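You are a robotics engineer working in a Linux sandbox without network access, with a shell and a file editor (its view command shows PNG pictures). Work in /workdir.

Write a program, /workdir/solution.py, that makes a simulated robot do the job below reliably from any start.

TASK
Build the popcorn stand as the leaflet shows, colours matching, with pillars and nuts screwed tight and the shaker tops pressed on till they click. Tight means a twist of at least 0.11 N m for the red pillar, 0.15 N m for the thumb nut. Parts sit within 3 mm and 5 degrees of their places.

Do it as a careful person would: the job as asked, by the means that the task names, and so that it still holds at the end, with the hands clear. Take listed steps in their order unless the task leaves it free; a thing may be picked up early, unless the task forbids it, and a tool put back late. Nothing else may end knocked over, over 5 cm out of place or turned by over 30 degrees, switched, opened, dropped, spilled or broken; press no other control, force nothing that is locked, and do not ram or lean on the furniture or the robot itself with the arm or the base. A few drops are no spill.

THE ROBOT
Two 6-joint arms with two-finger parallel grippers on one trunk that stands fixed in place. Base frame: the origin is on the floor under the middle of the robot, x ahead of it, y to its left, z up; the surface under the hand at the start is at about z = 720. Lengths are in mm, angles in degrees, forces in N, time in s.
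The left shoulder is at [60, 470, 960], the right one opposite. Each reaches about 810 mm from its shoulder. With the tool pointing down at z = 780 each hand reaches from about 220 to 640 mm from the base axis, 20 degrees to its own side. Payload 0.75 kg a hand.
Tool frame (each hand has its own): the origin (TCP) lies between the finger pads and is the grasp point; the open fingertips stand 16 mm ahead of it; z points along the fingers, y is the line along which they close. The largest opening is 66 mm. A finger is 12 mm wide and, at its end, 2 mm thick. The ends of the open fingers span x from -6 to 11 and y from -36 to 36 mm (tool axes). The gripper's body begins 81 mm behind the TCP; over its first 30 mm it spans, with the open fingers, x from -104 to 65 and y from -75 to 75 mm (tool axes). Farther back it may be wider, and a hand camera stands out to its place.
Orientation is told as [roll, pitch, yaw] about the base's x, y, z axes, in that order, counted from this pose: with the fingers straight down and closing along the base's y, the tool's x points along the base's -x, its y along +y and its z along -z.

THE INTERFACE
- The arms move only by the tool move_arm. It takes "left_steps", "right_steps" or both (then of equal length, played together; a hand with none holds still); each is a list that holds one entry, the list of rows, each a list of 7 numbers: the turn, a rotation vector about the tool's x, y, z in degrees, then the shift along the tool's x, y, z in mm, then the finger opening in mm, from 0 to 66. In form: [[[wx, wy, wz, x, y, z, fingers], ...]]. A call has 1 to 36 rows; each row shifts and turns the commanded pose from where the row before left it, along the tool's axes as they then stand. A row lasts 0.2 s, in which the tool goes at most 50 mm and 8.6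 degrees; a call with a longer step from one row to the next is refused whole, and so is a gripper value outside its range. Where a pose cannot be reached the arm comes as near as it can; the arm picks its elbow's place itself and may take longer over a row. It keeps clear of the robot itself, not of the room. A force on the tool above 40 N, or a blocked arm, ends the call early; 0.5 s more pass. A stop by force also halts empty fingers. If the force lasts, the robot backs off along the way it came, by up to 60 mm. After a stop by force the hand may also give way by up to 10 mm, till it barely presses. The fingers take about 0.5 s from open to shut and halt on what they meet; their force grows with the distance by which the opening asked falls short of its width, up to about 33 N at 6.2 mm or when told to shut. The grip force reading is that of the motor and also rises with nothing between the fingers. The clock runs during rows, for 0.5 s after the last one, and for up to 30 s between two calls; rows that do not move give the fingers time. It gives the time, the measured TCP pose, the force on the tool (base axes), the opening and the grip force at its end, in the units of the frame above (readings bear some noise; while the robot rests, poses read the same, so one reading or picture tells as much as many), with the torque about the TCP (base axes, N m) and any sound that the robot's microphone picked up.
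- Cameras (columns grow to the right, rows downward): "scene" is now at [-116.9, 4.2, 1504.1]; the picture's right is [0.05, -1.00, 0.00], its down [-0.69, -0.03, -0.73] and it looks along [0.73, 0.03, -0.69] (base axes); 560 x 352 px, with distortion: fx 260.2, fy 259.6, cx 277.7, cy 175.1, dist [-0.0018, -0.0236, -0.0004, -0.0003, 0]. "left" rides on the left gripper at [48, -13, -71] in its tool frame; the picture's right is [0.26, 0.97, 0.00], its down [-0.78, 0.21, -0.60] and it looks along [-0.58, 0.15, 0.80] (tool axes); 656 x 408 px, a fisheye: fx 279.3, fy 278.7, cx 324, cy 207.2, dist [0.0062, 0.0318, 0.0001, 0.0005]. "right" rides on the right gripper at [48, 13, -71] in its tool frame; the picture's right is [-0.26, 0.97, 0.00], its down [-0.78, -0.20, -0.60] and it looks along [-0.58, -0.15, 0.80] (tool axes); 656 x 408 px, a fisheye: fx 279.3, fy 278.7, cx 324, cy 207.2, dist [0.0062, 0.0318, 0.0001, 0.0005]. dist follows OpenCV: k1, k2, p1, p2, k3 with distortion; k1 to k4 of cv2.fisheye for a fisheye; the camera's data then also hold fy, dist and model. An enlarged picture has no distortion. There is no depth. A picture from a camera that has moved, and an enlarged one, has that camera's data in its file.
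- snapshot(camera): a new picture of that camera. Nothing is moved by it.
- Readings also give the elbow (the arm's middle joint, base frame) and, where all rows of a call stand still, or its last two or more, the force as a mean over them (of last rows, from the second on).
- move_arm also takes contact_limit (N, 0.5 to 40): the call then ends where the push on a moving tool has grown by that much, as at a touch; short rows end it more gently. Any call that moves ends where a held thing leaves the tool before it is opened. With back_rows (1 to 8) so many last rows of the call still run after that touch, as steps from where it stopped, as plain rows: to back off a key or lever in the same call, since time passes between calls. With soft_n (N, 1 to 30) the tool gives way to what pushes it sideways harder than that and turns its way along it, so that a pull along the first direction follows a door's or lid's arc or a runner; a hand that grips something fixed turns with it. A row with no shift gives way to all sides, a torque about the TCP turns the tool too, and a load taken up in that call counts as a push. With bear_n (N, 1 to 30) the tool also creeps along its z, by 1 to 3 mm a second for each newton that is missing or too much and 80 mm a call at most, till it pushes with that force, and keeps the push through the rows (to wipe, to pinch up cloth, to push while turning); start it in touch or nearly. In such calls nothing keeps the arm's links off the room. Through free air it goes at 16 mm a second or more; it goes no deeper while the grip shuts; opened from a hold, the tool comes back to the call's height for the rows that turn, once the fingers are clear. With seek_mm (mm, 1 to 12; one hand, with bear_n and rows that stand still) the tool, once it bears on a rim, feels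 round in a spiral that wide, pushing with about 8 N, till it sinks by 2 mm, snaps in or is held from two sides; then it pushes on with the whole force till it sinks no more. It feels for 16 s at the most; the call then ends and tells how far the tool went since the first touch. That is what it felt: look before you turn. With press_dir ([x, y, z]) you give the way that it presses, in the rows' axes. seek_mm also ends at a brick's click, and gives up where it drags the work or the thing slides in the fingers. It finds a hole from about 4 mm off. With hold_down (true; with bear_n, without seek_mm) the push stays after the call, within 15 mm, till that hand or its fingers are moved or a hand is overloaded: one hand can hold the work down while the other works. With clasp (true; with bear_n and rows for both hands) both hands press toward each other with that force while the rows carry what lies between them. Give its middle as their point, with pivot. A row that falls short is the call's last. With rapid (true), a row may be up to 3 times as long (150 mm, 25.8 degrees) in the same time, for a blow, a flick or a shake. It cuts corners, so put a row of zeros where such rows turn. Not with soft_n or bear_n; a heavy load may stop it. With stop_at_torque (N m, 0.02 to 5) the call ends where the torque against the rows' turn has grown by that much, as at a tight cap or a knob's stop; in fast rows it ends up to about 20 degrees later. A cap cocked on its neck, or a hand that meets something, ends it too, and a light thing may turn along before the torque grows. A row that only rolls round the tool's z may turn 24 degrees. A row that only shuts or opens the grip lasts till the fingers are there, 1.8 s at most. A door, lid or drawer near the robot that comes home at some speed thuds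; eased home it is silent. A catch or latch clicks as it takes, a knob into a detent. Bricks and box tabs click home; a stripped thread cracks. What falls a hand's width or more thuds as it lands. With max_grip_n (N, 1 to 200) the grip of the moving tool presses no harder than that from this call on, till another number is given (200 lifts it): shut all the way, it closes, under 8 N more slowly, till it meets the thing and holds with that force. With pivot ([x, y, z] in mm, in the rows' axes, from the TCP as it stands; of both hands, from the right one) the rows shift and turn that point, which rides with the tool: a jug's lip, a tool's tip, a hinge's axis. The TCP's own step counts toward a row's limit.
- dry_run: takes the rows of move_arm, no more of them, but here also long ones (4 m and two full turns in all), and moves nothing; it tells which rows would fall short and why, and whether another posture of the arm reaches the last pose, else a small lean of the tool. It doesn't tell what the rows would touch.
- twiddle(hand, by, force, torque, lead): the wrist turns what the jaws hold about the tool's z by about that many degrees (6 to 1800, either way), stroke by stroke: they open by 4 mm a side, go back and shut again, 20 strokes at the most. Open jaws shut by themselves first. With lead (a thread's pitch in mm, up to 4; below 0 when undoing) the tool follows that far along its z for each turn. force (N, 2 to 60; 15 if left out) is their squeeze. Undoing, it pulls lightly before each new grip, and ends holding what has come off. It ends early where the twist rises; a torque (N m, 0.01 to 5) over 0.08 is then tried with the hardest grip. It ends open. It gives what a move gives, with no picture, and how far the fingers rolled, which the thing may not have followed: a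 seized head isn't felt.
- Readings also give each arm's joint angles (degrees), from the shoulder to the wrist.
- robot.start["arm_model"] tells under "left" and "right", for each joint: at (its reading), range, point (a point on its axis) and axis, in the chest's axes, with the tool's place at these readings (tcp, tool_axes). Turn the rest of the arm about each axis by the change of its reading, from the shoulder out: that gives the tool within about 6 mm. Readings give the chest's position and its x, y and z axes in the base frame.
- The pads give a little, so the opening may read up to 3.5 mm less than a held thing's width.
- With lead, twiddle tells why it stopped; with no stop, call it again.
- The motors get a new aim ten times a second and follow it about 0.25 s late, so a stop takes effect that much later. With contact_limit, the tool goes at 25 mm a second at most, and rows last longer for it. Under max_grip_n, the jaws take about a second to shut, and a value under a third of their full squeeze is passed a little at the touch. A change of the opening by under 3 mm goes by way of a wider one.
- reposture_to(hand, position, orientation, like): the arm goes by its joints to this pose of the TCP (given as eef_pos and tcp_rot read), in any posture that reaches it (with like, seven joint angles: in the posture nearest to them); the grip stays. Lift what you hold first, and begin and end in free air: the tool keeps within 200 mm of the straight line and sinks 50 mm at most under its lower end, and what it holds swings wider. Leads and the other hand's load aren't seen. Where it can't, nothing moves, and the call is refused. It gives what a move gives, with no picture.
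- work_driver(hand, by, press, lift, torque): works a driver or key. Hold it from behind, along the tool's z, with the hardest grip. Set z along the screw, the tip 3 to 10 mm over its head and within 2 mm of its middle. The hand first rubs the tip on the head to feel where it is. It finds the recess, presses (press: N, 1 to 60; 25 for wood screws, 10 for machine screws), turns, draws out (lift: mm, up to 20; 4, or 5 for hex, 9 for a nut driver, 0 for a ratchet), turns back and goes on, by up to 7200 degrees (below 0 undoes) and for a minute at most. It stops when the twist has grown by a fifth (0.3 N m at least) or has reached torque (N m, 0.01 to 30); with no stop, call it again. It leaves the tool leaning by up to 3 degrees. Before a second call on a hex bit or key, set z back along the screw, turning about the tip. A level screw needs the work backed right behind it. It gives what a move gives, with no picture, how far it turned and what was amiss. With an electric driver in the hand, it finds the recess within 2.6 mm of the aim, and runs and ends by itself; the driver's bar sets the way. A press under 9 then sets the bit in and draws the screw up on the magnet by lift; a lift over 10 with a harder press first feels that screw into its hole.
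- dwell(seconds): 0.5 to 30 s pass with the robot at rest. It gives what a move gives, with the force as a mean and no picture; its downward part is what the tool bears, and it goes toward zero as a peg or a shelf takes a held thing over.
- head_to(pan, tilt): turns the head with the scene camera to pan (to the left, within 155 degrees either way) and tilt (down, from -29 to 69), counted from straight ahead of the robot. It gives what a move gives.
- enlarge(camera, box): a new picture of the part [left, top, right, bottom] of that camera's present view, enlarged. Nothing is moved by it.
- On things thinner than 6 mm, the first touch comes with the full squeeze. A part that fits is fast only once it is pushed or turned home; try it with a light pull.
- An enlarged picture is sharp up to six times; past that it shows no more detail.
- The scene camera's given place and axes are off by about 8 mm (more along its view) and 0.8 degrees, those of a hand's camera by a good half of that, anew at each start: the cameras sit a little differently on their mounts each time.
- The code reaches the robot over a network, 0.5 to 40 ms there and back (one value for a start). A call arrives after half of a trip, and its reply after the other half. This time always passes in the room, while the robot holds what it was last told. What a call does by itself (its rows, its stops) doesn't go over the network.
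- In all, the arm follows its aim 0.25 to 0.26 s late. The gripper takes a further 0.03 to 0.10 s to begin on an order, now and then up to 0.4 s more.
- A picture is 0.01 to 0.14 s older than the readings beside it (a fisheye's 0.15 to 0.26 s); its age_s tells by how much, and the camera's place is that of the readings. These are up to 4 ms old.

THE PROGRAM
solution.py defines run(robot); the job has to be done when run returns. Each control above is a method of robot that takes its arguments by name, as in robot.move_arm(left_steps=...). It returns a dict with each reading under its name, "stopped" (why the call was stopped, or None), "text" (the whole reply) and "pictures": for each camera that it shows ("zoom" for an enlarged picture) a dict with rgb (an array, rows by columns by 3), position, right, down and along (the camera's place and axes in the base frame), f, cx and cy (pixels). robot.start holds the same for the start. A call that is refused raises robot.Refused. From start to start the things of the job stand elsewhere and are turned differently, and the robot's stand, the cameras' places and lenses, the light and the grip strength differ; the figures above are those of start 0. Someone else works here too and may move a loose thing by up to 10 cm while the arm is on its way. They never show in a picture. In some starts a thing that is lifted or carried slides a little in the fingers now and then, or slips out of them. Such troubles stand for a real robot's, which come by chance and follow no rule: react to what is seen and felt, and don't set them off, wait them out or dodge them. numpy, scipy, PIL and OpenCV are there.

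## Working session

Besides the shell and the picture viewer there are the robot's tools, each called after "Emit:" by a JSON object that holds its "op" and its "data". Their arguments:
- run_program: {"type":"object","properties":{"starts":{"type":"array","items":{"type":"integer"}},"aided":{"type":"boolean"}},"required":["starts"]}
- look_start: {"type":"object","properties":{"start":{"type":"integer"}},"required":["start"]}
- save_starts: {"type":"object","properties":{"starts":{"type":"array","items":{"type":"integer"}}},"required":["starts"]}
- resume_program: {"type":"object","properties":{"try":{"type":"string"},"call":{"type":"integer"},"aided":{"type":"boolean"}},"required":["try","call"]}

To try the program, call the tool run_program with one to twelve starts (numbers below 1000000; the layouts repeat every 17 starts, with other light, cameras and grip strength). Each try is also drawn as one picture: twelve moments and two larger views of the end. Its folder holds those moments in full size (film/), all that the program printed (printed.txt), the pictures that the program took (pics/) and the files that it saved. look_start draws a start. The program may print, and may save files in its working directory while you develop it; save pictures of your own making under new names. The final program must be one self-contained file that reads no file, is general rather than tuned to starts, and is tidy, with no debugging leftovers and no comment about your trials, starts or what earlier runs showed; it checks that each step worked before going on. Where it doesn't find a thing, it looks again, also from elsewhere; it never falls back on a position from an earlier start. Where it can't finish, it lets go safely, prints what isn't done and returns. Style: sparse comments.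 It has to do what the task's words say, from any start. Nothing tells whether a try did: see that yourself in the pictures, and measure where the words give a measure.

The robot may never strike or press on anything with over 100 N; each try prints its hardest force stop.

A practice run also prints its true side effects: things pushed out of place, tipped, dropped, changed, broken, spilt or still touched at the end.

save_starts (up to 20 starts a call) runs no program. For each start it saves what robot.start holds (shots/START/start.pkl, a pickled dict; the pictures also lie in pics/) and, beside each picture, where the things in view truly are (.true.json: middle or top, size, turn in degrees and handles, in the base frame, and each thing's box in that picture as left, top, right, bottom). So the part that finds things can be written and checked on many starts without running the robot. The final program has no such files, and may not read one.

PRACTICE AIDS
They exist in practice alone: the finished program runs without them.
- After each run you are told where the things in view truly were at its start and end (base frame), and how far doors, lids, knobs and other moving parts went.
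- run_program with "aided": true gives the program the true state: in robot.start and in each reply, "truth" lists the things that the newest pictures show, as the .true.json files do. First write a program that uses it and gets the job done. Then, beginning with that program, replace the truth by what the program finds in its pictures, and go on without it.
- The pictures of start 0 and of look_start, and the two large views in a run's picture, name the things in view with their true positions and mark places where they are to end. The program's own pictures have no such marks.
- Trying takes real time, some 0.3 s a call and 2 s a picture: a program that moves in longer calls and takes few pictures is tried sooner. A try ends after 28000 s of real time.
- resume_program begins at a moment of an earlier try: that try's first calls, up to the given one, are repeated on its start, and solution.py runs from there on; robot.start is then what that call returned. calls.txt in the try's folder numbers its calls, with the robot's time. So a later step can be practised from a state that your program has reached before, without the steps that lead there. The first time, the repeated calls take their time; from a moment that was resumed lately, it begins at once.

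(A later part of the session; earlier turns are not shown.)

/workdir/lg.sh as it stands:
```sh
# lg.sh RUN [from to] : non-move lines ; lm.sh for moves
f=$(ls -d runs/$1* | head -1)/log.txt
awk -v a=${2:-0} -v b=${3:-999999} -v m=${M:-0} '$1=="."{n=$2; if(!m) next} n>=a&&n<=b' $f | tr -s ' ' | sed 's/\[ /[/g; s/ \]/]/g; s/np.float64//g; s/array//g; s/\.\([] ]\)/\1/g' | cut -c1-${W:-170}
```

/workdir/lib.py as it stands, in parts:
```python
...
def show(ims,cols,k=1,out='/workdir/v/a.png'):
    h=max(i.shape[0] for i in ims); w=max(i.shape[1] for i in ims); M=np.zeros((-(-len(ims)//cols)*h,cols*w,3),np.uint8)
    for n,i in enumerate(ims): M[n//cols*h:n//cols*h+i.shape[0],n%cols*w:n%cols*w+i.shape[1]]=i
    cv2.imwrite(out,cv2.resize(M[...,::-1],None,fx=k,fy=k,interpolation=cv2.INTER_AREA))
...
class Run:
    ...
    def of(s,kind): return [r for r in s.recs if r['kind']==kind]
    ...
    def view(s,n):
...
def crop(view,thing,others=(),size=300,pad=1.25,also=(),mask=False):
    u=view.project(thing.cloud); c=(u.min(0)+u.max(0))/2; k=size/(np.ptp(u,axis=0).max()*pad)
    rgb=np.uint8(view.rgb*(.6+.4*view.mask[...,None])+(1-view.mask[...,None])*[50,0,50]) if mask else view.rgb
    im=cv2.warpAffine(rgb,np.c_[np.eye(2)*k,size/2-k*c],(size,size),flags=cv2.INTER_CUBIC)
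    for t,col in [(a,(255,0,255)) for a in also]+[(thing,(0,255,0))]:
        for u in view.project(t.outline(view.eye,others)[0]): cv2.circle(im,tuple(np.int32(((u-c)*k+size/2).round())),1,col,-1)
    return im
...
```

Emit:
{"op": "run_program", "data": {"starts": [1105,1106,1107,1108,1110,1114,1115,1117,1119,1121]}}

```text
start 1105: the program ran to its end; ended at 1672 s after 1436 calls; force stops 0; side effects: none; picture: runs/052_start1105/film.png
truly, at the start (base frame, mm): popcorn stand base middle [538.0, 49.0, 736.0], turned 1.0 degrees; tub rack middle [558.0, 295.0, 749.0], turned -90.0 degrees; popcorn sign middle [658.0, 295.0, 775.0], turned -90.0 degrees; blue striped popcorn tub middle [726.0, -474.0, 744.0], turned -147.0 degrees; salt shaker middle [416.0, -237.0, 762.0], turned -173.0 degrees; yellow striped popcorn tub middle [655.0, -281.0, 772.0], turned 4.0 degrees; cheese shaker middle [477.0, -412.0, 762.0], turned 116.0 degrees; red striped popcorn tub middle [557.0, -227.0, 772.0], turned 54.0 degrees; chilli shaker middle [466.0, -326.0, 762.0], turned 165.0 degrees; red pillar middle [351.0, 369.0, 751.0], turned -157.0 degrees; thumb nut middle [369.0, -39.0, 730.0], turned 14.0 degrees; red pillar middle [383.0, 186.0, 751.0], turned -100.0 degrees; thumb nut middle [393.0, 311.0, 730.0], turned 114.0 degrees; blue shaker top middle [358.0, -339.0, 728.0], turned -114.0 degrees; yellow shaker top middle [311.0, -141.0, 728.0], turned -127.0 degrees; red shaker top middle [526.0, -303.0, 737.0], turned -15.0 degrees
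truly, at the end (base frame, mm): popcorn stand base middle [310.0, -26.0, 736.0], turned -97.0 degrees; tub rack middle [340.0, -29.0, 788.0], turned -97.0 degrees; popcorn sign middle [374.0, -33.0, 820.0], turned -97.0 degrees; blue striped popcorn tub middle [341.0, 37.0, 783.0], turned -3.0 degrees; salt shaker middle [266.0, 47.0, 765.0], turned -79.0 degrees; yellow striped popcorn tub middle [333.0, -27.0, 783.0], turned 47.0 degrees; cheese shaker middle [258.0, -18.0, 765.0], turned 174.0 degrees; red striped popcorn tub middle [325.0, -93.0, 783.0], turned 84.0 degrees; chilli shaker middle [249.0, -85.0, 765.0], turned 171.0 degrees; red pillar middle [346.0, 90.0, 771.0], turned -114.0 degrees; thumb nut middle [318.0, -146.0, 802.0], turned -177.0 degrees; red pillar middle [318.0, -146.0, 771.0], turned 92.0 degrees; thumb nut middle [346.0, 90.0, 802.0], turned 115.0 degrees; blue shaker top middle [266.0, 47.0, 796.0], turned -71.0 degrees; yellow shaker top middle [258.0, -18.0, 796.0], turned -114.0 degrees; red shaker top middle [249.0, -85.0, 796.0], turned 59.0 degrees
t 1672.5 ['139 the fingers did not shut on the right nut', '750 the right nut is not in the hand as it should be']

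start 1106: the program ran to its end; ended at 1581 s after 1284 calls; force stops 0; side effects: none; picture: runs/052_start1106/film.png
truly, at the start (base frame, mm): popcorn stand base middle [439.0, -8.0, 736.0], turned -145.0 degrees; tub rack middle [558.0, 295.0, 749.0], turned -90.0 degrees; popcorn sign middle [658.0, 295.0, 775.0], turned -90.0 degrees; blue striped popcorn tub middle [673.0, -264.0, 772.0], turned 14.0 degrees; salt shaker middle [796.0, -381.0, 753.0], turned -94.0 degrees; yellow striped popcorn tub middle [592.0, -271.0, 772.0], turned 1.0 degrees; cheese shaker middle [500.0, -421.0, 762.0], turned -88.0 degrees; red striped popcorn tub middle [462.0, -323.0, 772.0], turned 178.0 degrees; chilli shaker middle [504.0, -195.0, 762.0], turned -59.0 degrees; red pillar middle [360.0, 204.0, 732.0], turned 104.0 degrees; thumb nut middle [461.0, 394.0, 739.0], turned 133.0 degrees; red pillar middle [357.0, 408.0, 751.0], turned -155.0 degrees; thumb nut middle [424.0, 455.0, 730.0], turned 57.0 degrees; blue shaker top middle [630.0, -475.0, 728.0], turned 58.0 degrees; yellow shaker top middle [330.0, -317.0, 728.0], turned 119.0 degrees; red shaker top middle [398.0, -227.0, 734.0], turned -81.0 degrees
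truly, at the end (base frame, mm): popcorn stand base middle [305.0, -29.0, 736.0], turned -91.0 degrees; tub rack middle [334.0, -31.0, 788.0], turned -91.0 degrees; popcorn sign middle [369.0, -32.0, 820.0], turned -91.0 degrees; blue striped popcorn tub middle [326.0, 36.0, 783.0], turned -77.0 degrees; salt shaker middle [254.0, 38.0, 765.0], turned -54.0 degrees; yellow striped popcorn tub middle [326.0, -32.0, 783.0], turned 42.0 degrees; cheese shaker middle [252.0, -28.0, 765.0], turned 100.0 degrees; red striped popcorn tub middle [325.0, -96.0, 783.0], turned -141.0 degrees; chilli shaker middle [251.0, -94.0, 765.0], turned 19.0 degrees; red pillar middle [324.0, -149.0, 771.0], turned 22.0 degrees; thumb nut middle [324.0, -149.0, 802.0], turned 57.0 degrees; red pillar middle [330.0, 89.0, 771.0], turned -126.0 degrees; thumb nut middle [330.0, 89.0, 802.0], turned 76.0 degrees; blue shaker top middle [254.0, 38.0, 796.0], turned 128.0 degrees; yellow shaker top middle [252.0, -28.0, 796.0], turned 167.0 degrees; red shaker top middle [251.0, -94.0, 796.0], turned -78.0 degrees
t 1580.8 ['451 the left nut is no longer where it was']

start 1107: the program ran to its end; ended at 1694 s after 1430 calls; force stops 0; side effects: none; picture: runs/052_start1107/film.png
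truly, at the start (base frame, mm): popcorn stand base middle [531.0, 8.0, 736.0], turned -91.0 degrees; tub rack middle [558.0, 295.0, 749.0], turned -90.0 degrees; popcorn sign middle [658.0, 295.0, 775.0], turned -90.0 degrees; blue striped popcorn tub middle [723.0, -286.0, 763.0], turned -23.0 degrees; salt shaker middle [669.0, -422.0, 762.0], turned -82.0 degrees; yellow striped popcorn tub middle [615.0, -294.0, 772.0], turned -12.0 degrees; cheese shaker middle [564.0, -493.0, 753.0], turned 172.0 degrees; red striped popcorn tub middle [304.0, -330.0, 763.0], turned -135.0 degrees; chilli shaker middle [314.0, -58.0, 753.0], turned 57.0 degrees; red pillar middle [387.0, 314.0, 751.0], turned 28.0 degrees; thumb nut middle [436.0, 291.0, 739.0], turned -100.0 degrees; red pillar middle [376.0, 182.0, 751.0], turned -166.0 degrees; thumb nut middle [479.0, 481.0, 730.0], turned -145.0 degrees; blue shaker top middle [399.0, 33.0, 728.0], turned 160.0 degrees; yellow shaker top middle [556.0, -191.0, 737.0], turned -133.0 degrees; red shaker top middle [313.0, -194.0, 728.0], turned -95.0 degrees
truly, at the end (base frame, mm): popcorn stand base middle [323.0, -39.0, 736.0], turned -91.0 degrees; tub rack middle [354.0, -40.0, 788.0], turned -91.0 degrees; popcorn sign middle [388.0, -41.0, 820.0], turned -90.0 degrees; blue striped popcorn tub middle [347.0, 27.0, 783.0], turned 60.0 degrees; salt shaker middle [271.0, 28.0, 765.0], turned -91.0 degrees; yellow striped popcorn tub middle [346.0, -39.0, 783.0], turned 29.0 degrees; cheese shaker middle [271.0, -39.0, 765.0], turned 23.0 degrees; red striped popcorn tub middle [346.0, -105.0, 783.0], turned -24.0 degrees; chilli shaker middle [270.0, -104.0, 765.0], turned 57.0 degrees; red pillar middle [346.0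, 79.0, 771.0], turned 178.0 degrees; thumb nut middle [344.0, -159.0, 802.0], turned 133.0 degrees; red pillar middle [344.0, -159.0, 771.0], turned 74.0 degrees; thumb nut middle [346.0, 79.0, 802.0], turned -99.0 degrees; blue shaker top middle [271.0, 28.0, 796.0], turned 169.0 degrees; yellow shaker top middle [271.0, -39.0, 796.0], turned -112.0 degrees; red shaker top middle [270.0, -104.0, 796.0], turned -80.0 degrees
t 1693.9 ['101 the red top is no longer where it was']

start 1108: the program ran to its end; ended at 1858 s after 1526 calls; force stops 0; side effects: none; picture: runs/052_start1108/film.png
truly, at the start (base frame, mm): popcorn stand base middle [509.0, -5.0, 736.0], turned -97.0 degrees; tub rack middle [558.0, 295.0, 749.0], turned -90.0 degrees; popcorn sign middle [658.0, 295.0, 775.0], turned -90.0 degrees; blue striped popcorn tub middle [463.0, -295.0, 772.0], turned -126.0 degrees; salt shaker middle [770.0, -264.0, 753.0], turned -21.0 degrees; yellow striped popcorn tub middle [597.0, -220.0, 772.0], turned 23.0 degrees; cheese shaker middle [613.0, -344.0, 762.0], turned 126.0 degrees; red striped popcorn tub middle [732.0, -504.0, 763.0], turned -148.0 degrees; chilli shaker middle [649.0, -84.0, 753.0], turned 103.0 degrees; red pillar middle [517.0, 463.0, 733.0], turned 178.0 degrees; thumb nut middle [368.0, 416.0, 730.0], turned -97.0 degrees; red pillar middle [371.0, 166.0, 751.0], turned 53.0 degrees; blue shaker top middle [420.0, -211.0, 737.0], turned -177.0 degrees; yellow shaker top middle [332.0, -95.0, 728.0], turned -14.0 degrees; red shaker top middle [420.0, -433.0, 734.0], turned -44.0 degrees; green parts board middle [550.0, -305.0, 724.0], turned -90.0 degrees
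truly, at the end (base frame, mm): popcorn stand base middle [310.0, -33.0, 736.0], turned -95.0 degrees; tub rack middle [340.0, -37.0, 788.0], turned -95.0 degrees; popcorn sign middle [374.0, -40.0, 820.0], turned -95.0 degrees; blue striped popcorn tub middle [339.0, 30.0, 783.0], turned -94.0 degrees; salt shaker middle [264.0, 38.0, 765.0], turned 83.0 degrees; yellow striped popcorn tub middle [332.0, -37.0, 783.0], turned 57.0 degrees; cheese shaker middle [258.0, -28.0, 765.0], turned 171.0 degrees; red striped popcorn tub middle [327.0, -101.0, 783.0], turned -151.0 degrees; chilli shaker middle [252.0, -94.0, 765.0], turned -116.0 degrees; thumb nut middle [342.0, 83.0, 802.0], turned -110.0 degrees; red pillar middle [322.0, -154.0, 771.0], turned -55.0 degrees; thumb nut middle [322.0, -154.0, 802.0], turned -148.0 degrees; blue shaker top middle [264.0, 38.0, 796.0], turned -113.0 degrees; yellow shaker top middle [258.0, -28.0, 796.0], turned 0.0 degrees; red shaker top middle [252.0, -94.0, 796.0], turned 37.0 degrees
t 1858.3 ['1282 stopped in row 12 (right hand): the held thing left the tool; the commanded pose is now the measured one']

start 1110: the program ran to its end; ended at 1790 s after 1478 calls; force stops 0; side effects: none; picture: runs/052_start1110/film.png
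truly, at the start (base frame, mm): popcorn stand base middle [331.0, -117.0, 736.0], turned -4.0 degrees; tub rack middle [558.0, 195.0, 749.0], turned -90.0 degrees; popcorn sign middle [658.0, 195.0, 775.0], turned -90.0 degrees; blue striped popcorn tub middle [757.0, -377.0, 763.0], turned -59.0 degrees; salt shaker middle [538.0, -602.0, 739.0], turned 6.0 degrees; yellow striped popcorn tub middle [521.0, -462.0, 772.0], turned -170.0 degrees; cheese shaker middle [736.0, -461.0, 753.0], turned -102.0 degrees; red striped popcorn tub middle [614.0, -138.0, 763.0], turned 31.0 degrees; chilli shaker middle [435.0, -299.0, 762.0], turned -20.0 degrees; red pillar middle [390.0, 124.0, 751.0], turned 155.0 degrees; thumb nut middle [608.0, 33.0, 730.0], turned 5.0 degrees; red pillar middle [436.0, 30.0, 751.0], turned 176.0 degrees; thumb nut middle [363.0, 273.0, 730.0], turned -119.0 degrees; blue shaker top middle [420.0, -569.0, 728.0], turned 36.0 degrees; yellow shaker top middle [731.0, -530.0, 728.0], turned 122.0 degrees; red shaker top middle [294.0, -439.0, 728.0], turned 137.0 degrees
truly, at the end (base frame, mm): popcorn stand base middle [311.0, -19.0, 736.0], turned -92.0 degrees; tub rack middle [341.0, -20.0, 788.0], turned -92.0 degrees; popcorn sign middle [375.0, -22.0, 820.0], turned -92.0 degrees; blue striped popcorn tub middle [335.0, 45.0, 783.0], turned -167.0 degrees; salt shaker middle [261.0, 48.0, 765.0], turned 165.0 degrees; yellow striped popcorn tub middle [332.0, -19.0, 783.0], turned -109.0 degrees; cheese shaker middle [258.0, -17.0, 765.0], turned -117.0 degrees; red striped popcorn tub middle [330.0, -86.0, 783.0], turned 45.0 degrees; chilli shaker middle [257.0, -83.0, 765.0], turned 19.0 degrees; thumb nut middle [330.0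, -139.0, 802.0], turned 126.0 degrees; red pillar middle [330.0, -139.0, 771.0], turned -27.0 degrees; thumb nut middle [336.0, 99.0, 802.0], turned -66.0 degrees; blue shaker top middle [261.0, 48.0, 796.0], turned 124.0 degrees; yellow shaker top middle [258.0, -17.0, 796.0], turned 130.0 degrees; red shaker top middle [257.0, -83.0, 796.0], turned -125.0 degrees
t 1789.6 []

start 1114: the program ran to its end; ended at 1661 s after 1380 calls; force stops 0; side effects: none; picture: runs/052_start1114/film.png
truly, at the start (base frame, mm): popcorn stand base middle [443.0, 8.0, 736.0], turned -175.0 degrees; tub rack middle [558.0, 295.0, 749.0], turned -90.0 degrees; popcorn sign middle [658.0, 295.0, 775.0], turned -90.0 degrees; blue striped popcorn tub middle [496.0, -393.0, 772.0], turned -20.0 degrees; salt shaker middle [557.0, -501.0, 753.0], turned 16.0 degrees; yellow striped popcorn tub middle [624.0, -186.0, 772.0], turned 30.0 degrees; cheese shaker middle [365.0, -141.0, 753.0], turned 165.0 degrees; red striped popcorn tub middle [781.0, -267.0, 763.0], turned 177.0 degrees; chilli shaker middle [632.0, 44.0, 753.0], turned 61.0 degrees; red pillar middle [365.0, 265.0, 732.0], turned -93.0 degrees; thumb nut middle [377.0, 170.0, 730.0], turned -95.0 degrees; red pillar middle [430.0, 422.0, 760.0], turned 58.0 degrees; thumb nut middle [450.0, 237.0, 739.0], turned -27.0 degrees; blue shaker top middle [453.0, -147.0, 728.0], turned -169.0 degrees; yellow shaker top middle [471.0, -207.0, 737.0], turned 93.0 degrees; red shaker top middle [403.0, -300.0, 735.0], turned 116.0 degrees
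truly, at the end (base frame, mm): popcorn stand base middle [312.0, -33.0, 736.0], turned -96.0 degrees; tub rack middle [342.0, -37.0, 788.0], turned -96.0 degrees; popcorn sign middle [376.0, -41.0, 820.0], turned -96.0 degrees; blue striped popcorn tub middle [341.0, 28.0, 783.0], turned 22.0 degrees; salt shaker middle [266.0, 38.0, 765.0], turned 177.0 degrees; yellow striped popcorn tub middle [334.0, -36.0, 783.0], turned 65.0 degrees; cheese shaker middle [259.0, -27.0, 765.0], turned 157.0 degrees; red striped popcorn tub middle [326.0, -103.0, 783.0], turned 110.0 degrees; chilli shaker middle [252.0, -93.0, 765.0], turned 113.0 degrees; red pillar middle [321.0, -154.0, 771.0], turned 164.0 degrees; thumb nut middle [321.0, -154.0, 802.0], turned -15.0 degrees; thumb nut middle [346.0, 83.0, 802.0], turned -2.0 degrees; blue shaker top middle [266.0, 38.0, 796.0], turned -156.0 degrees; yellow shaker top middle [259.0, -27.0, 796.0], turned 127.0 degrees; red shaker top middle [252.0, -93.0, 796.0], turned 112.0 degrees
t 1660.9 []

start 1115: the program ran to its end; ended at 1686 s after 1393 calls; force stops 0; side effects: none; picture: runs/052_start1115/film.png
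truly, at the start (base frame, mm): popcorn stand base middle [557.0, -3.0, 736.0], turned -90.0 degrees; tub rack middle [558.0, 295.0, 749.0], turned -90.0 degrees; popcorn sign middle [658.0, 295.0, 775.0], turned -90.0 degrees; blue striped popcorn tub middle [475.0, -190.0, 772.0], turned -74.0 degrees; salt shaker middle [738.0, -484.0, 753.0], turned -66.0 degrees; yellow striped popcorn tub middle [426.0, -296.0, 772.0], turned -161.0 degrees; cheese shaker middle [607.0, -374.0, 762.0], turned -94.0 degrees; red striped popcorn tub middle [763.0, -291.0, 763.0], turned 78.0 degrees; chilli shaker middle [631.0, -176.0, 762.0], turned 11.0 degrees; red pillar middle [364.0, 216.0, 751.0], turned 116.0 degrees; thumb nut middle [356.0, 95.0, 730.0], turned 16.0 degrees; red pillar middle [465.0, 270.0, 760.0], turned -97.0 degrees; thumb nut middle [463.0, 348.0, 739.0], turned 89.0 degrees; blue shaker top middle [561.0, -447.0, 733.0], turned 44.0 degrees; yellow shaker top middle [338.0, -368.0, 728.0], turned 17.0 degrees; red shaker top middle [354.0, -173.0, 728.0], turned 75.0 degrees
truly, at the end (base frame, mm): popcorn stand base middle [328.0, -22.0, 736.0], turned -95.0 degrees; tub rack middle [357.0, -25.0, 788.0], turned -95.0 degrees; popcorn sign middle [391.0, -28.0, 820.0], turned -95.0 degrees; blue striped popcorn tub middle [356.0, 43.0, 783.0], turned -100.0 degrees; salt shaker middle [281.0, 48.0, 765.0], turned 79.0 degrees; yellow striped popcorn tub middle [351.0, -24.0, 783.0], turned -56.0 degrees; cheese shaker middle [275.0, -17.0, 765.0], turned -27.0 degrees; red striped popcorn tub middle [344.0, -91.0, 783.0], turned 154.0 degrees; chilli shaker middle [270.0, -83.0, 765.0], turned 16.0 degrees; red pillar middle [339.0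, -143.0, 771.0], turned 111.0 degrees; thumb nut middle [339.0, -143.0, 802.0], turned 138.0 degrees; thumb nut middle [360.0, 94.0, 802.0], turned 125.0 degrees; blue shaker top middle [281.0, 48.0, 796.0], turned 124.0 degrees; yellow shaker top middle [275.0, -17.0, 796.0], turned 93.0 degrees; red shaker top middle [270.0, -83.0, 796.0], turned 111.0 degrees
t 1685.6 ['873 the sign is not home and fast']

start 1117: the program ran to its end; ended at 1675 s after 1356 calls; force stops 0; side effects: none; picture: runs/052_start1117/film.png
truly, at the start (base frame, mm): popcorn stand base middle [445.0, -15.0, 736.0], turned 94.0 degrees; tub rack middle [558.0, 295.0, 749.0], turned -90.0 degrees; popcorn sign middle [658.0, 295.0, 775.0], turned -90.0 degrees; blue striped popcorn tub middle [777.0, -424.0, 763.0], turned -16.0 degrees; salt shaker middle [310.0, -255.0, 753.0], turned -116.0 degrees; yellow striped popcorn tub middle [582.0, -223.0, 772.0], turned -117.0 degrees; cheese shaker middle [605.0, -351.0, 762.0], turned 120.0 degrees; red striped popcorn tub middle [741.0, -244.0, 745.0], turned -73.0 degrees; chilli shaker middle [480.0, -235.0, 762.0], turned 17.0 degrees; red pillar middle [479.0, 480.0, 751.0], turned -58.0 degrees; thumb nut middle [364.0, 230.0, 730.0], turned 168.0 degrees; red pillar middle [398.0, 464.0, 751.0], turned -27.0 degrees; thumb nut middle [457.0, 280.0, 739.0], turned 32.0 degrees; blue shaker top middle [396.0, -195.0, 733.0], turned 75.0 degrees; yellow shaker top middle [626.0, -110.0, 728.0], turned -12.0 degrees; red shaker top middle [297.0, -353.0, 728.0], turned -35.0 degrees
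truly, at the end (base frame, mm): popcorn stand base middle [312.0, -19.0, 736.0], turned -89.0 degrees; tub rack middle [342.0, -19.0, 788.0], turned -89.0 degrees; popcorn sign middle [376.0, -18.0, 820.0], turned -89.0 degrees; blue striped popcorn tub middle [334.0, 46.0, 783.0], turned 62.0 degrees; salt shaker middle [258.0, 46.0, 765.0], turned -15.0 degrees; yellow striped popcorn tub middle [335.0, -18.0, 783.0], turned -88.0 degrees; cheese shaker middle [259.0, -20.0, 765.0], turned -169.0 degrees; red striped popcorn tub middle [336.0, -86.0, 783.0], turned 2.0 degrees; chilli shaker middle [260.0, -85.0, 765.0], turned 28.0 degrees; thumb nut middle [335.0, -138.0, 802.0], turned 82.0 degrees; red pillar middle [335.0, -138.0, 771.0], turned 152.0 degrees; thumb nut middle [333.0, 100.0, 802.0], turned 74.0 degrees; blue shaker top middle [258.0, 46.0, 796.0], turned 70.0 degrees; yellow shaker top middle [259.0, -20.0, 796.0], turned 21.0 degrees; red shaker top middle [260.0, -85.0, 796.0], turned 15.0 degrees
t 1675.1 []

start 1119: the program ran to its end; ended at 1534 s after 1294 calls; force stops 0; side effects: none; picture: runs/052_start1119/film.png
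truly, at the start (base frame, mm): popcorn stand base middle [557.0, -3.0, 736.0], turned -85.0 degrees; tub rack middle [558.0, 295.0, 749.0], turned -90.0 degrees; popcorn sign middle [658.0, 295.0, 775.0], turned -90.0 degrees; blue striped popcorn tub middle [789.0, -388.0, 763.0], turned -41.0 degrees; salt shaker middle [641.0, -285.0, 762.0], turned 178.0 degrees; yellow striped popcorn tub middle [632.0, -203.0, 772.0], turned 29.0 degrees; cheese shaker middle [581.0, -482.0, 753.0], turned -157.0 degrees; red striped popcorn tub middle [320.0, -306.0, 763.0], turned -126.0 degrees; chilli shaker middle [456.0, -209.0, 762.0], turned 2.0 degrees; red pillar middle [450.0, 479.0, 751.0], turned -1.0 degrees; thumb nut middle [395.0, 184.0, 730.0], turned -54.0 degrees; red pillar middle [363.0, 300.0, 751.0], turned 64.0 degrees; thumb nut middle [378.0, -37.0, 730.0], turned 7.0 degrees; blue shaker top middle [552.0, -411.0, 737.0], turned -33.0 degrees; yellow shaker top middle [463.0, -490.0, 728.0], turned -113.0 degrees; red shaker top middle [475.0, -313.0, 737.0], turned 103.0 degrees
truly, at the end (base frame, mm): popcorn stand base middle [307.0, -16.0, 736.0], turned -92.0 degrees; tub rack middle [336.0, -18.0, 788.0], turned -92.0 degrees; popcorn sign middle [370.0, -19.0, 820.0], turned -92.0 degrees; blue striped popcorn tub middle [330.0, 48.0, 783.0], turned -165.0 degrees; salt shaker middle [256.0, 52.0, 765.0], turned -75.0 degrees; yellow striped popcorn tub middle [328.0, -17.0, 783.0], turned 57.0 degrees; cheese shaker middle [254.0, -13.0, 765.0], turned 81.0 degrees; red striped popcorn tub middle [326.0, -82.0, 783.0], turned 33.0 degrees; chilli shaker middle [251.0, -79.0, 765.0], turned 10.0 degrees; thumb nut middle [333.0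, 102.0, 802.0], turned -59.0 degrees; red pillar middle [324.0, -135.0, 771.0], turned -179.0 degrees; thumb nut middle [324.0, -135.0, 802.0], turned 136.0 degrees; blue shaker top middle [256.0, 52.0, 796.0], turned 85.0 degrees; yellow shaker top middle [254.0, -13.0, 796.0], turned -45.0 degrees; red shaker top middle [251.0, -79.0, 796.0], turned -179.0 degrees
t 1534.1 []

start 1121: the program ran to its end; ended at 1665 s after 1358 calls; force stops 0; side effects: none; picture: runs/052_start1121/film.png
truly, at the start (base frame, mm): popcorn stand base middle [475.0, -12.0, 736.0], turned -6.0 degrees; tub rack middle [558.0, 295.0, 749.0], turned -90.0 degrees; popcorn sign middle [658.0, 295.0, 775.0], turned -90.0 degrees; blue striped popcorn tub middle [768.0, -367.0, 763.0], turned 90.0 degrees; salt shaker middle [355.0, -338.0, 753.0], turned 32.0 degrees; yellow striped popcorn tub middle [512.0, -358.0, 772.0], turned 137.0 degrees; cheese shaker middle [447.0, -480.0, 753.0], turned -116.0 degrees; red striped popcorn tub middle [682.0, -347.0, 772.0], turned 175.0 degrees; chilli shaker middle [324.0, -195.0, 753.0], turned -87.0 degrees; red pillar middle [470.0, 412.0, 760.0], turned 131.0 degrees; thumb nut middle [430.0, 468.0, 730.0], turned -52.0 degrees; red pillar middle [356.0, 395.0, 732.0], turned -95.0 degrees; thumb nut middle [408.0, 162.0, 735.0], turned 114.0 degrees; blue shaker top middle [606.0, -354.0, 737.0], turned 131.0 degrees; yellow shaker top middle [622.0, -151.0, 728.0], turned 96.0 degrees; red shaker top middle [595.0, -428.0, 737.0], turned 80.0 degrees
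truly, at the end (base frame, mm): popcorn stand base middle [306.0, -27.0, 736.0], turned -91.0 degrees; tub rack middle [335.0, -28.0, 788.0], turned -91.0 degrees; popcorn sign middle [369.0, -29.0, 820.0], turned -91.0 degrees; blue striped popcorn tub middle [329.0, 39.0, 783.0], turned 29.0 degrees; salt shaker middle [254.0, 40.0, 765.0], turned 122.0 degrees; yellow striped popcorn tub middle [328.0, -27.0, 783.0], turned -176.0 degrees; cheese shaker middle [254.0, -25.0, 765.0], turned 85.0 degrees; red striped popcorn tub middle [328.0, -92.0, 783.0], turned -161.0 degrees; chilli shaker middle [253.0, -91.0, 765.0], turned -99.0 degrees; red pillar middle [330.0, 92.0, 771.0], turned 160.0 degrees; thumb nut middle [330.0, 92.0, 802.0], turned -19.0 degrees; red pillar middle [326.0, -146.0, 771.0], turned -68.0 degrees; thumb nut middle [326.0, -146.0, 802.0], turned -108.0 degrees; blue shaker top middle [254.0, 40.0, 796.0], turned 170.0 degrees; yellow shaker top middle [254.0, -25.0, 796.0], turned -135.0 degrees; red shaker top middle [253.0, -91.0, 796.0], turned 138.0 degrees
t 1665.0 ['132 the right nut has to be taken another way']
```

```bash
cd /workdir && cp -r src src_bak_052; for d in runs/052_*; do echo "${d:14} T: $(grep ' stroke \[' $d/log.txt | sed 's/.* T //' | tr '\n' ' ') clicks $(grep -c -i "heard.*\(snap\|click\)" $d/log.txt) other: $(grep -o "'heard': '[^']*'" $d/log.txt | grep -vi "snap\|click" | sort | uniq -c | tr '\n' ' ')"; done; M=1 W=190 bash lg.sh 052_start1105 126 160; echo ...;  M=1 W=190 bash lg.sh 052_start1105 735 775
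```

```text
1105 T: 2.4 2.6 2.4 3.0  clicks 3 other: 
1106 T: 2.5 2.5 2.5 2.7  clicks 3 other: 
1107 T: 2.4 2.6 2.5 2.0  clicks 3 other: 
1108 T: 2.4 2.4 2.4 1.9  clicks 3 other:       1 'heard': 'thud' 
1110 T: 2.0 2.5 2.4 2.5  clicks 3 other: 
1114 T: 2.5 2.7 2.4 2.0  clicks 3 other: 
1115 T: 2.2 2.2 2.2 2.4  clicks 3 other: 
1117 T: 2.4 2.6 2.5 2.5  clicks 3 other: 
1119 T: 2.5 2.5 2.4 2.4  clicks 3 other: 
1121 T: 2.6 2.6 2.5 2.5  clicks 3 other: 
  126 r look<look_at 1 t 187.7 p [380.3 -60.6 855.1] z [-17.3 3.3] q6 55 F [-8.1 -8.2 0] T [0.06 -0.24 -0.06] w 65.9 0.1 
  127 r look<look_at 1 t 188.4 p [380.3 -60.5 855.1] z [-17.3 3.4] q6 55 F [-7.6 -7.7 0.8] T [0.08 -0.23 -0.07] w 65.9 0.1 
 fit 128 spot right nut 0.91 d [-0.5 -0.1 0.2] r [0.3 0.2 0] 
 spot 128 right nut 0.91 [368 -42.9 730.3] tilt 0 
 shift right nut ('right', (0.0), ([280., -275., 730]), 0)
  129 r travel<go 5 t 192.7 p [369.4 -43.8 802] z [-0.6 0] q6 53 F [7.8 11.4 -3.5] T [-0.17 0.2 -0.02] w 65.9 0.0 
  130 r look<grip 1 t 193.4 p [369.5 -43.9 802.5] z [-0.5 0.1] q6 53 F [8.8 10.7 -3.8] T [-0.18 0.17 -0.05] w 65.9 0.1 
 fit 131 grip right nut 0.93 d [1 -0.4 0.8] r [-0.2 0.2 0] 
  132 r slide<grip 3 t 194.6 p [369.8 -43.8 773] z [-0.3 -0.4] q6 54 F [-2.3 -2.2 2.5] T [-0.18 0.17 -0.03] w 65.9 0.0 
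  133 r look<grip 1 t 195.3 p [369.9 -43.7 772.6] z [-0.3 -0.3] q6 54 F [-0.7 -2.3 2.5] T [-0.12 0.19 0.03] w 65.9 0.1 
 fit 134 grip right nut 0.94 d [-0.1 0 0.1] r [-0.5 0.4 0] 
  135 r fingers<grip 2 t 196.6 p [370.4 -43.2 771.2] z [0 -0.1] q6 54 F [-1.8 -2.9 1.5] T [0.16 -0.1 -0.04] w 45.8 0.2 
  136 r slide<grip 4 t 198.0 p [368.9 -42.3 741.5] z [0.1 0.1] q6 54 F [0.2 0.1 2.8] T [-0.19 0.1 0.03] w 45.8 0.1 
  137 r settle<grip 1 t 198.7 p [369.1 -43.2 741.1] z [0.3 -0.3] q6 54 F [-0.3 -2.3 1.4] T [0.24 -0.1 -0.02] w 45.8 0.1 
  138 r fingers<grip 2 t 199.8 p [368.9 -43.4 740.9] z [0.3 -0.3] q6 54 F [2.4 0.9 0.1] T [0.09 0.03 -0.03] w 0.0 26.1 
  139 r fingers<grip 2 t 200.9 p [368.9 -43.6 740.8] z [0.2 -0.3] q6 54 F [-1 -1.8 1.1] T [0.23 -0.08 -0.03] w 45.8 0.1 
SETBACK 139 the fingers did not shut on the right nut
  140 r let_go<recover 1 t 201.6 p [368.8 -43.6 740.8] z [0.2 -0.3] q6 54 F [-0.7 -0.9 -1.3] T [0.02 -0.09 0.04] w 45.8 0.1 
  141 r fingers<let_go 2 t 202.5 p [368.8 -43.5 741] z [0.2 -0.3] q6 54 F [-1.1 -1.2 -2.1] T [0.07 -0.13 0.04] w 57.6 0.1 
  142 r withdraw<recover 6 t 204.2 p [369.9 -43 795.6] z [0.3 -0.4] q6 54 F [-0.2 2.2 -5.6] T [0.23 -0.08 -0.03] w 57.6 0.0 
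STEP 142 t 204.2 real 230 place_base
  144 r travel<park 18 t 209.1 p [250.2 -429.5 1082.9] z [0.5 0.1] q6 10 F [4.4 0 2.7] T [0.01 -0.22 -0.04] w 57.6 0.0 
  146 l travel<go 13 t 212.9 p [515.9 112.7 910.6] z [-3.1 -26.9] q6 -76 F [-9.6 3.7 -0.6] T [0.01 -0.18 0.09] w 65.9 0.0 
  147 l look<look_at 1 t 213.6 p [516.3 112.5 910.6] z [-3.1 -26.9] q6 -76 F [-9.6 4.6 -0.9] T [-0.03 -0.21 0.08] w 65.9 0.1 
  148 l look<look_at 1 t 214.3 p [516.4 112.3 910.6] z [-3.1 -26.9] q6 -76 F [-10 5.8 -0.7] T [-0.02 -0.2 0.09] w 65.9 0.1 
 fit 149 spot base 0.93 d [-0.3 -0.1 -0.3] r [0.3 -0.2 0.1] 
 spot 149 base 0.93 [536.8 45.3 729.7] tilt 0 
  150 l travel<park 14 t 217.9 p [248.6 429.3 1083.2] z [0.7 -0] q6 -11 F [4.1 -1.5 1.9] T [-0.15 -0.24 0] w 65.9 0.1 
  151 r travel<go 14 t 221.2 p [368.2 -70.9 853.7] z [-8.3 17.5] q6 98 F [-5 -5.3 1.5] T [-0.15 0.15 0.17] w 65.6 0.0 
  152 r look<look_at 1 t 221.9 p [368.3 -70.8 853.8] z [-8.3 17.5] q6 98 F [-5 -5.6 1.9] T [-0.13 0.12 0.11] w 65.6 0.0 
 fit 153 spot right nut 0.09 d [-0.7 -0.4 0] r [0 -0 0] 
 spot 153 right nut 0.15 [398.2 -26.7 734.9] tilt 30 
  154 r travel<go 5 t 224.2 p [381.3 -70.4 964.9] z [-14.2 13.6] q6 87 F [0.6 1.1 -4.6] T [0.2 -0.1 -0.1] w 65.6 0.0 
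  155 r look<look_at 1 t 224.9 p [381.3 -70.4 965.6] z [-14.2 13.6] q6 87 F [0.2 1 -3.9] T [0.21 -0.08 -0.12] w 65.6 0.1 
  157 r travel<go 6 t 226.8 p [277.8 -15.5 941.5] z [9.1 -3.5] q6 98 F [5.2 12.9 0.7] T [-0.2 0.13 -0.04] w 65.6 0.0 
  158 r look<look_at 1 t 227.5 p [278.6 -15.6 941.9] z [9.4 -3.6] q6 98 F [5.2 10.6 1.4] T [-0.2 0.17 -0.01] w 65.6 0.1 
  159 r look<look_at 1 t 228.2 p [278.6 -15.5 942] z [9.4 -3.5] q6 98 F [4.2 11.3 0.7] T [-0.19 0.14 -0.04] w 65.6 0.0 
 spot 160 right nut 0.91 [283.2 -42.7 731.7] tilt 0 
...
  735 r slide<grip 3 t 899.2 p [280.3 -275 769.8] z [-0.6 -0.3] q6 20 F [-3.6 -2.2 3.6] T [-0.17 0.23 0.08] w 65.9 0.0 
  736 r look<grip 1 t 899.9 p [281.7 -274.5 769.6] z [-0.4 0.1] q6 20 F [-2.6 -1.8 3.2] T [-0.16 0.19 0.02] w 65.9 0.0 
  737 r look<grip 1 t 900.6 p [281.8 -274.4 769.6] z [-0.4 0.1] q6 20 F [-1.8 -2.1 3.3] T [-0.12 0.21 0.06] w 65.9 0.1 
 fit 738 grip right nut 0.91 d [-0 0 0.9] r [-0.1 0.1 -0] 
  739 r fingers<grip 2 t 901.8 p [283.3 -273.9 769.4] z [0 0.2] q6 20 F [-0.1 0 2.7] T [-0.1 0.23 0] w 46.1 0.1 
  740 r slide<grip 4 t 903.1 p [281.4 -274.7 741] z [-0.1 0.1] q6 20 F [-2.4 -2 4.9] T [-0.15 0.15 0.02] w 46.1 0.0 
  741 r settle<grip 1 t 903.8 p [282.7 -273.9 742.1] z [0.1 0.1] q6 19 F [0.2 -0.6 -4.8] T [0.05 -0.15 0.02] w 46.1 0.1 
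  742 r settle<grip 1 t 904.8 p [282.8 -273.3 742.5] z [0.2 0.1] q6 20 F [0.1 0.8 -6.4] T [0.07 -0.16 0.08] w 46.1 0.1 
  743 r settle<grip 1 t 905.5 p [281.8 -273.8 742.6] z [-0.1 -0] q6 19 F [-0.9 -0.1 -6.2] T [0.12 -0.19 0.01] w 46.1 0.0 
  744 r fingers<grip 2 t 906.6 p [282.4 -274 742.8] z [0 -0.2] q6 20 F [1.1 0.7 -0.7] T [-0.04 0.1 -0.06] w 22.4 33.4 
  745 r lift<take 9 t 908.9 p [283.4 -273.6 793.3] z [0.2 -0.2] q6 20 F [-0.7 -0.5 -6.1] T [0.17 -0.15 -0.03] w 22.4 32.9 
  746 r look<take 1 t 909.6 p [283.7 -273.4 793.4] z [0.3 -0.1] q6 20 F [-1 0 -5.5] T [0.14 -0.21 -0.04] w 22.4 33.1 
 fit 747 check_hold right nut 0.67 d [-0.2 -1.5 0.7] r [-0.3 0.7 0] 
 fit 747 check_hold right nut 0.67 d [-1.1 -1.1 3.6] r [-1.3 3.3 -0] 
  748 r travel<go 25 t 915.3 p [333 -155.6 843.6] z [-0.7 -0] q6 -131 F [0.3 0.2 3.6] T [-0.14 0.17 0] w 22.4 32.6 
  749 r look<aim 1 t 916.0 p [332.9 -155.7 843.2] z [-0.7 -0.1] q6 -131 F [0.5 -1.3 3.3] T [-0.13 0.12 0.03] w 22.4 33.0 
 fit 750 check_hold right nut 0.35 d [-0.3 -0.1 0] r [-0 0.1 -0] 
 fit 750 check_hold right nut 0.36 d [10.7 -0.3 -18.8] r [-0.7 -26.3 0.1] 
SETBACK 750 the right nut is not in the hand as it should be
  751 r lift<recover 9 t 918.4 p [334 -156.1 892.5] z [-0.6 -0.2] q6 -130 F [0.4 1.5 -5.1] T [0.13 -0.23 -0.02] w 22.4 32.7 
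  752 r travel<go 9 t 920.8 p [501.8 -141.4 836.8] z [-0.8 -0.1] q6 -134 F [-1.5 -2.3 2.7] T [-0.2 0.22 0.05] w 22.4 32.8 
  753 r look<put 1 t 921.5 p [501.8 -141.4 836.6] z [-0.8 -0.1] q6 -134 F [-3.2 -1.7 2.6] T [-0.19 0.22 0.02] w 22.4 33.0 
 fit 754 check_hold right nut 0.63 d [0.1 0 -0] r [0 0 0] 
 fit 754 check_hold right nut 0.67 d [0.4 0.1 -0.1] r [0.5 2.8 -0] 
  755 r travel<go 3 t 922.8 p [502.9 -139.6 761.2] z [-0.8 0.2] q6 -134 F [1 0 2.2] T [-0.18 0.17 0.07] w 22.4 33.3 
  756 r slide<put 3 t 924.0 p [503.8 -140.8 744.2] z [-0.7 -0.3] q6 -134 F [-9.1 -6.5 2.4] T [-0.09 0.22 -0.04] w 22.4 33.0 
  757 r lower<put 1 t 924.6 p [502.8 -139.9 741.2] z [-0.8 0.3] q6 -134 F [1.4 1.7 2.6] T [-0.19 0.17 0.02] w 22.4 32.9 
  758 r lower<put 1 t 925.4 p [504.9 -139.9 740.6] z [-0.3 0.3] q6 -134 F [-5.3 -3.1 3.4] T [-0.09 0.19 0.01] w 22.4 32.7 
  759 r lower<put 1 t 926.1 p [505.1 -139.7 740.5] z [-0.3 0.3] q6 -134 F [-0.9 -1 6.8] T [-0.04 0.05 0] w 22.4 33.0 
  760 r lower<put 1 t 926.8 p [505 -139.8 740.4] z [-0.4 0.3] q6 -134 F [-5.6 -3.8 8.1] T [-0.04 -0.29 0] w 22.4 32.8 
  761 r let_go<release 1 t 927.5 p [505 -140 740.7] z [-0.4 0.3] q6 -135 F [1.8 0.8 1] T [-0.08 0.1 0.02] w 22.4 32.9 
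  762 r fingers<let_go 2 t 928.6 p [505 -139.9 740.7] z [-0.4 0.3] q6 -135 F [2.1 1 -1.2] T [-0.07 0.13 -0.01] w 46.4 0.1 
  763 r withdraw<release 6 t 930.3 p [506.8 -140.5 793.4] z [-0.4 0.3] q6 -135 F [3.3 1 -4.8] T [0.11 -0.18 -0.01] w 46.4 0.1 
STEP 763 t 930.3 real 943 mount right nut
  765 r travel<go 10 t 933.6 p [300.7 -26.1 921.4] z [15.7 2.4] q6 -113 F [5.1 9.9 -1.5] T [-0.21 0.14 -0.05] w 65.9 0.0 
  766 r look<look_at 1 t 934.3 p [300.7 -26.2 921.4] z [15.8 2.4] q6 -113 F [4.4 10.5 -0.9] T [-0.16 0.15 -0.04] w 65.9 0.0 
 fit 767 spot base 0.83 d [-0.6 0.7 1.5] r [-0.6 0.4 -0] 
 spot 767 base 0.83 [316.9 -33.3 731.5] tilt 1 
  768 r travel<go 7 t 936.6 p [504.7 -120.3 856.8] z [11.8 -9.8] q6 -95 F [-8.9 -9.2 -0.5] T [0.13 -0.17 0.1] w 65.9 0.1 
  769 r look<look_at 1 t 937.3 p [504.8 -120.3 856.8] z [11.8 -9.8] q6 -95 F [-8.8 -8.4 0.1] T [0.12 -0.2 0.07] w 65.9 0.1 
 fit 770 spot right nut 0.93 d [1.2 0 -0.1] r [0.2 -0.1 0] 
 spot 770 right nut 0.93 [508 -138.6 730.2] tilt 1 
  771 r travel<go 8 t 939.6 p [507.5 -139.6 804.2] z [0.4 0.4] q6 -65 F [1.5 2.1 2.5] T [-0.16 0.15 0.06] w 65.9 0.1 
  772 r look<grip 1 t 940.3 p [507.3 -139.6 803.9] z [0.4 0.5] q6 -64 F [-3.1 -2.3 2.1] T [0.04 -0.1 0] w 65.9 0.1 
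  773 r look<grip 1 t 941.0 p [507.3 -139.6 803.8] z [0.4 0.5] q6 -64 F [-4.7 -2.7 1.2] T [0.03 -0.09 -0.05] w 65.9 0.2 
 fit 774 grip right nut 0.82 d [1 0.1 1] r [-0.2 0.1 -0] 
  775 r slide<grip 3 t 942.2 p [510.1 -137.9 772.2] z [0.1 -0.1] q6 -64 F [-8.6 -6.4 2.5] T [0.01 0.06 -0.01] w 65.9 0.0 
```

```bash
cd /workdir && W=150 bash lg.sh 052_start1108 1265 1345 | grep -v "fit.*spot"
```

```text
 spot 1268 red shaker 0.67 [446.6 -316.8 764.5] tilt 0 
 spot 1268 yellow top 0.76 [335.8 -306.6 724.9] tilt 0 
 spot 1268 blue top 0.87 [505 -412.5 737.2] tilt 1 
 fit 1271 grip red shaker 0.66 d [-0.4 0.1 -0.5] r [0.5 -0.1 -0] 
 spot 1271 blue top 0.93 [504.8 -412.2 737.2] tilt 1 
 fit 1274 grip red shaker 0.69 d [-0.2 -0.5 -1.1] r [0.2 0.2 -0] 
 fit 1281 check_hold red shaker 0.43 d [2 -0.1 -1.6] r [2.4 -2.3 -0] 
 fit 1281 check_hold red shaker 0.50 d [-0.1 -1.9 -32.5] r [-5.5 4.5 -0] 
SETBACK 1282 stopped in row 12 (right hand): the held thing left the tool; the commanded pose is now the measured one
STEP 1286 t 1581.8 real 1732 mount red shaker
 spot 1294 red shaker 0.44 [321.8 -214.2 740.7] tilt 91 
 spot 1294 yellow top 0.77 [340.4 -305.7 728] tilt 0 
 spot 1297 red shaker 0.69 [320.6 -216.1 739.9] tilt 91 
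 spot 1300 base 0.66 [304.5 -38 731] tilt 0 
 shift red shaker ('right', (7.1), ([475., -290., 748]), 90)
 fit 1303 grip red shaker 0.61 d [2 1.1 -1.2] r [0 1.2 0.7] 
 fit 1307 grip red shaker 0.62 d [0 0.3 -0.1] r [0 0.8 -0.3] 
 fit 1313 check_hold red shaker 0.64 d [0.2 -0.2 1.3] r [-0 -0.7 -0.1] 
 fit 1313 check_hold red shaker 0.64 d [0.2 -0.2 1.4] r [-0 -0.7 -0.1] 
 fit 1316 check_hold red shaker 0.75 d [0.1 -0 -0.3] r [-0.1 0.1 0.1] 
 fit 1316 check_hold red shaker 0.77 d [0.2 -0.1 -0.5] r [-0.2 0.3 0.1] 
 spot 1316 blue top 0.86 [505 -410.3 737.5] tilt 1 
 spot 1329 red shaker 0.71 [478.7 -290.7 747.4] tilt 90 
 spot 1329 blue top 0.90 [505.9 -410.8 737.3] tilt 1 
 shift red shaker ('right', (3.3), ([445., -320., 762]), 0)
 fit 1332 grip red shaker 0.61 d [-1.5 -0.3 -1] r [-0.1 0.2 -0.2] 
 spot 1332 yellow top 0.83 [338.9 -303.9 728.1] tilt 1 
 fit 1336 grip red shaker 0.61 d [-0.1 -0 -0] r [-0.1 0.2 -0.2] 
 fit 1342 check_hold red shaker 0.73 d [0.5 0 0.5] r [-0.5 0.9 0.4] 
 fit 1342 check_hold red shaker 0.72 d [0.5 -0.1 0.7] r [-0.8 1.3 0.5] 
 fit 1345 check_hold red shaker 0.67 d [-0.1 -0.2 -0.2] r [0.4 -0 0] 
 fit 1345 check_hold red shaker 0.73 d [-0.2 -0.6 -0.5] r [1.6 -0.2 0] 
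 spot 1345 yellow top 0.79 [338.7 -306.6 727.3] tilt 1 
 spot 1345 blue top 0.81 [506.1 -413 737] tilt 1 
```

```bash
cd /workdir && export OMP_NUM_THREADS=1; M=1 W=230 bash lg.sh 052_start1108 1277 1286; cat > tq3.py <<'EOF'
from lib import *
ims=[]
for run,ns in (('052_start1108',(1281,)),('052_start1105',(747,750))):
    R=Run(run)
    for r in R.of('fit'):
        if r['n'] in ns and r['who']=='check_hold': ims.append(crop(R.view(r['views'][0]),r['found'],pad=2.6,size=400))
show(ims,3)
EOF
python tq3.py
```

```text
  1277 r settle<grip 1 t 1569.3 p [445.6 -317.4 774.5] z [-0 0.1] q6 151 F [-1.5 -0.5 3.4] T [-0.1 0.12 0.04] w 58.0 0.0 
  1278 r fingers<grip 2 t 1571.0 p [445.7 -317.9 774.3] z [0 -0.1] q6 152 F [1.2 0.6 4.6] T [0.08 0.12 -0.01] w 36.6 27.2 
  1279 r lift<take 9 t 1573.8 p [446.7 -317.1 825.7] z [0.1 -0] q6 152 F [4.1 1.1 -3.7] T [-0.05 0.2 -0.02] w 29.6 26.8 
  1280 r look<take 1 t 1574.5 p [446.8 -317.1 825.9] z [0.1 -0] q6 152 F [4.3 1.5 -3.1] T [-0.04 0.15 0.02] w 29.6 27.3 
 fit 1281 check_hold red shaker 0.43 d [2 -0.1 -1.6] r [2.4 -2.3 -0] 
 fit 1281 check_hold red shaker 0.50 d [-0.1 -1.9 -32.5] r [-5.5 4.5 -0] 
  1282 r travel<go 24 t 1577.6 p [384.7 -210.6 899.2] z [1.2 -1] q6 123 F [-1.7 -3.3 -0.4] T [0.12 -0.15 0.06] w 0.0 20.3 stopped in row 12 (right hand): the held thing left the tool; the commanded pose is now the measured one {'h
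SETBACK 1282 stopped in row 12 (right hand): the held thing left the tool; the commanded pose is now the measured one
  1283 r let_go<recover 1 t 1578.3 p [385.1 -209.9 900.3] z [1.4 -0.9] q6 123 F [0.3 0.5 -2.1] T [-0.08 0.16 -0.04] w 0.0 20.5 
  1284 r fingers<let_go 2 t 1579.4 p [386.1 -208.8 901.2] z [1.6 -0.7] q6 123 F [-1.4 -1.9 -3.5] T [0.06 -0.1 0] w 12.0 0.1 
  1286 r withdraw<recover 6 t 1581.8 p [385 -207.6 955.2] z [1.7 -0.3] q6 123 F [1.6 -0.3 -4.8] T [0.09 -0.15 -0.01] w 12.0 0.0 
STEP 1286 t 1581.8 real 1732 mount red shaker
```

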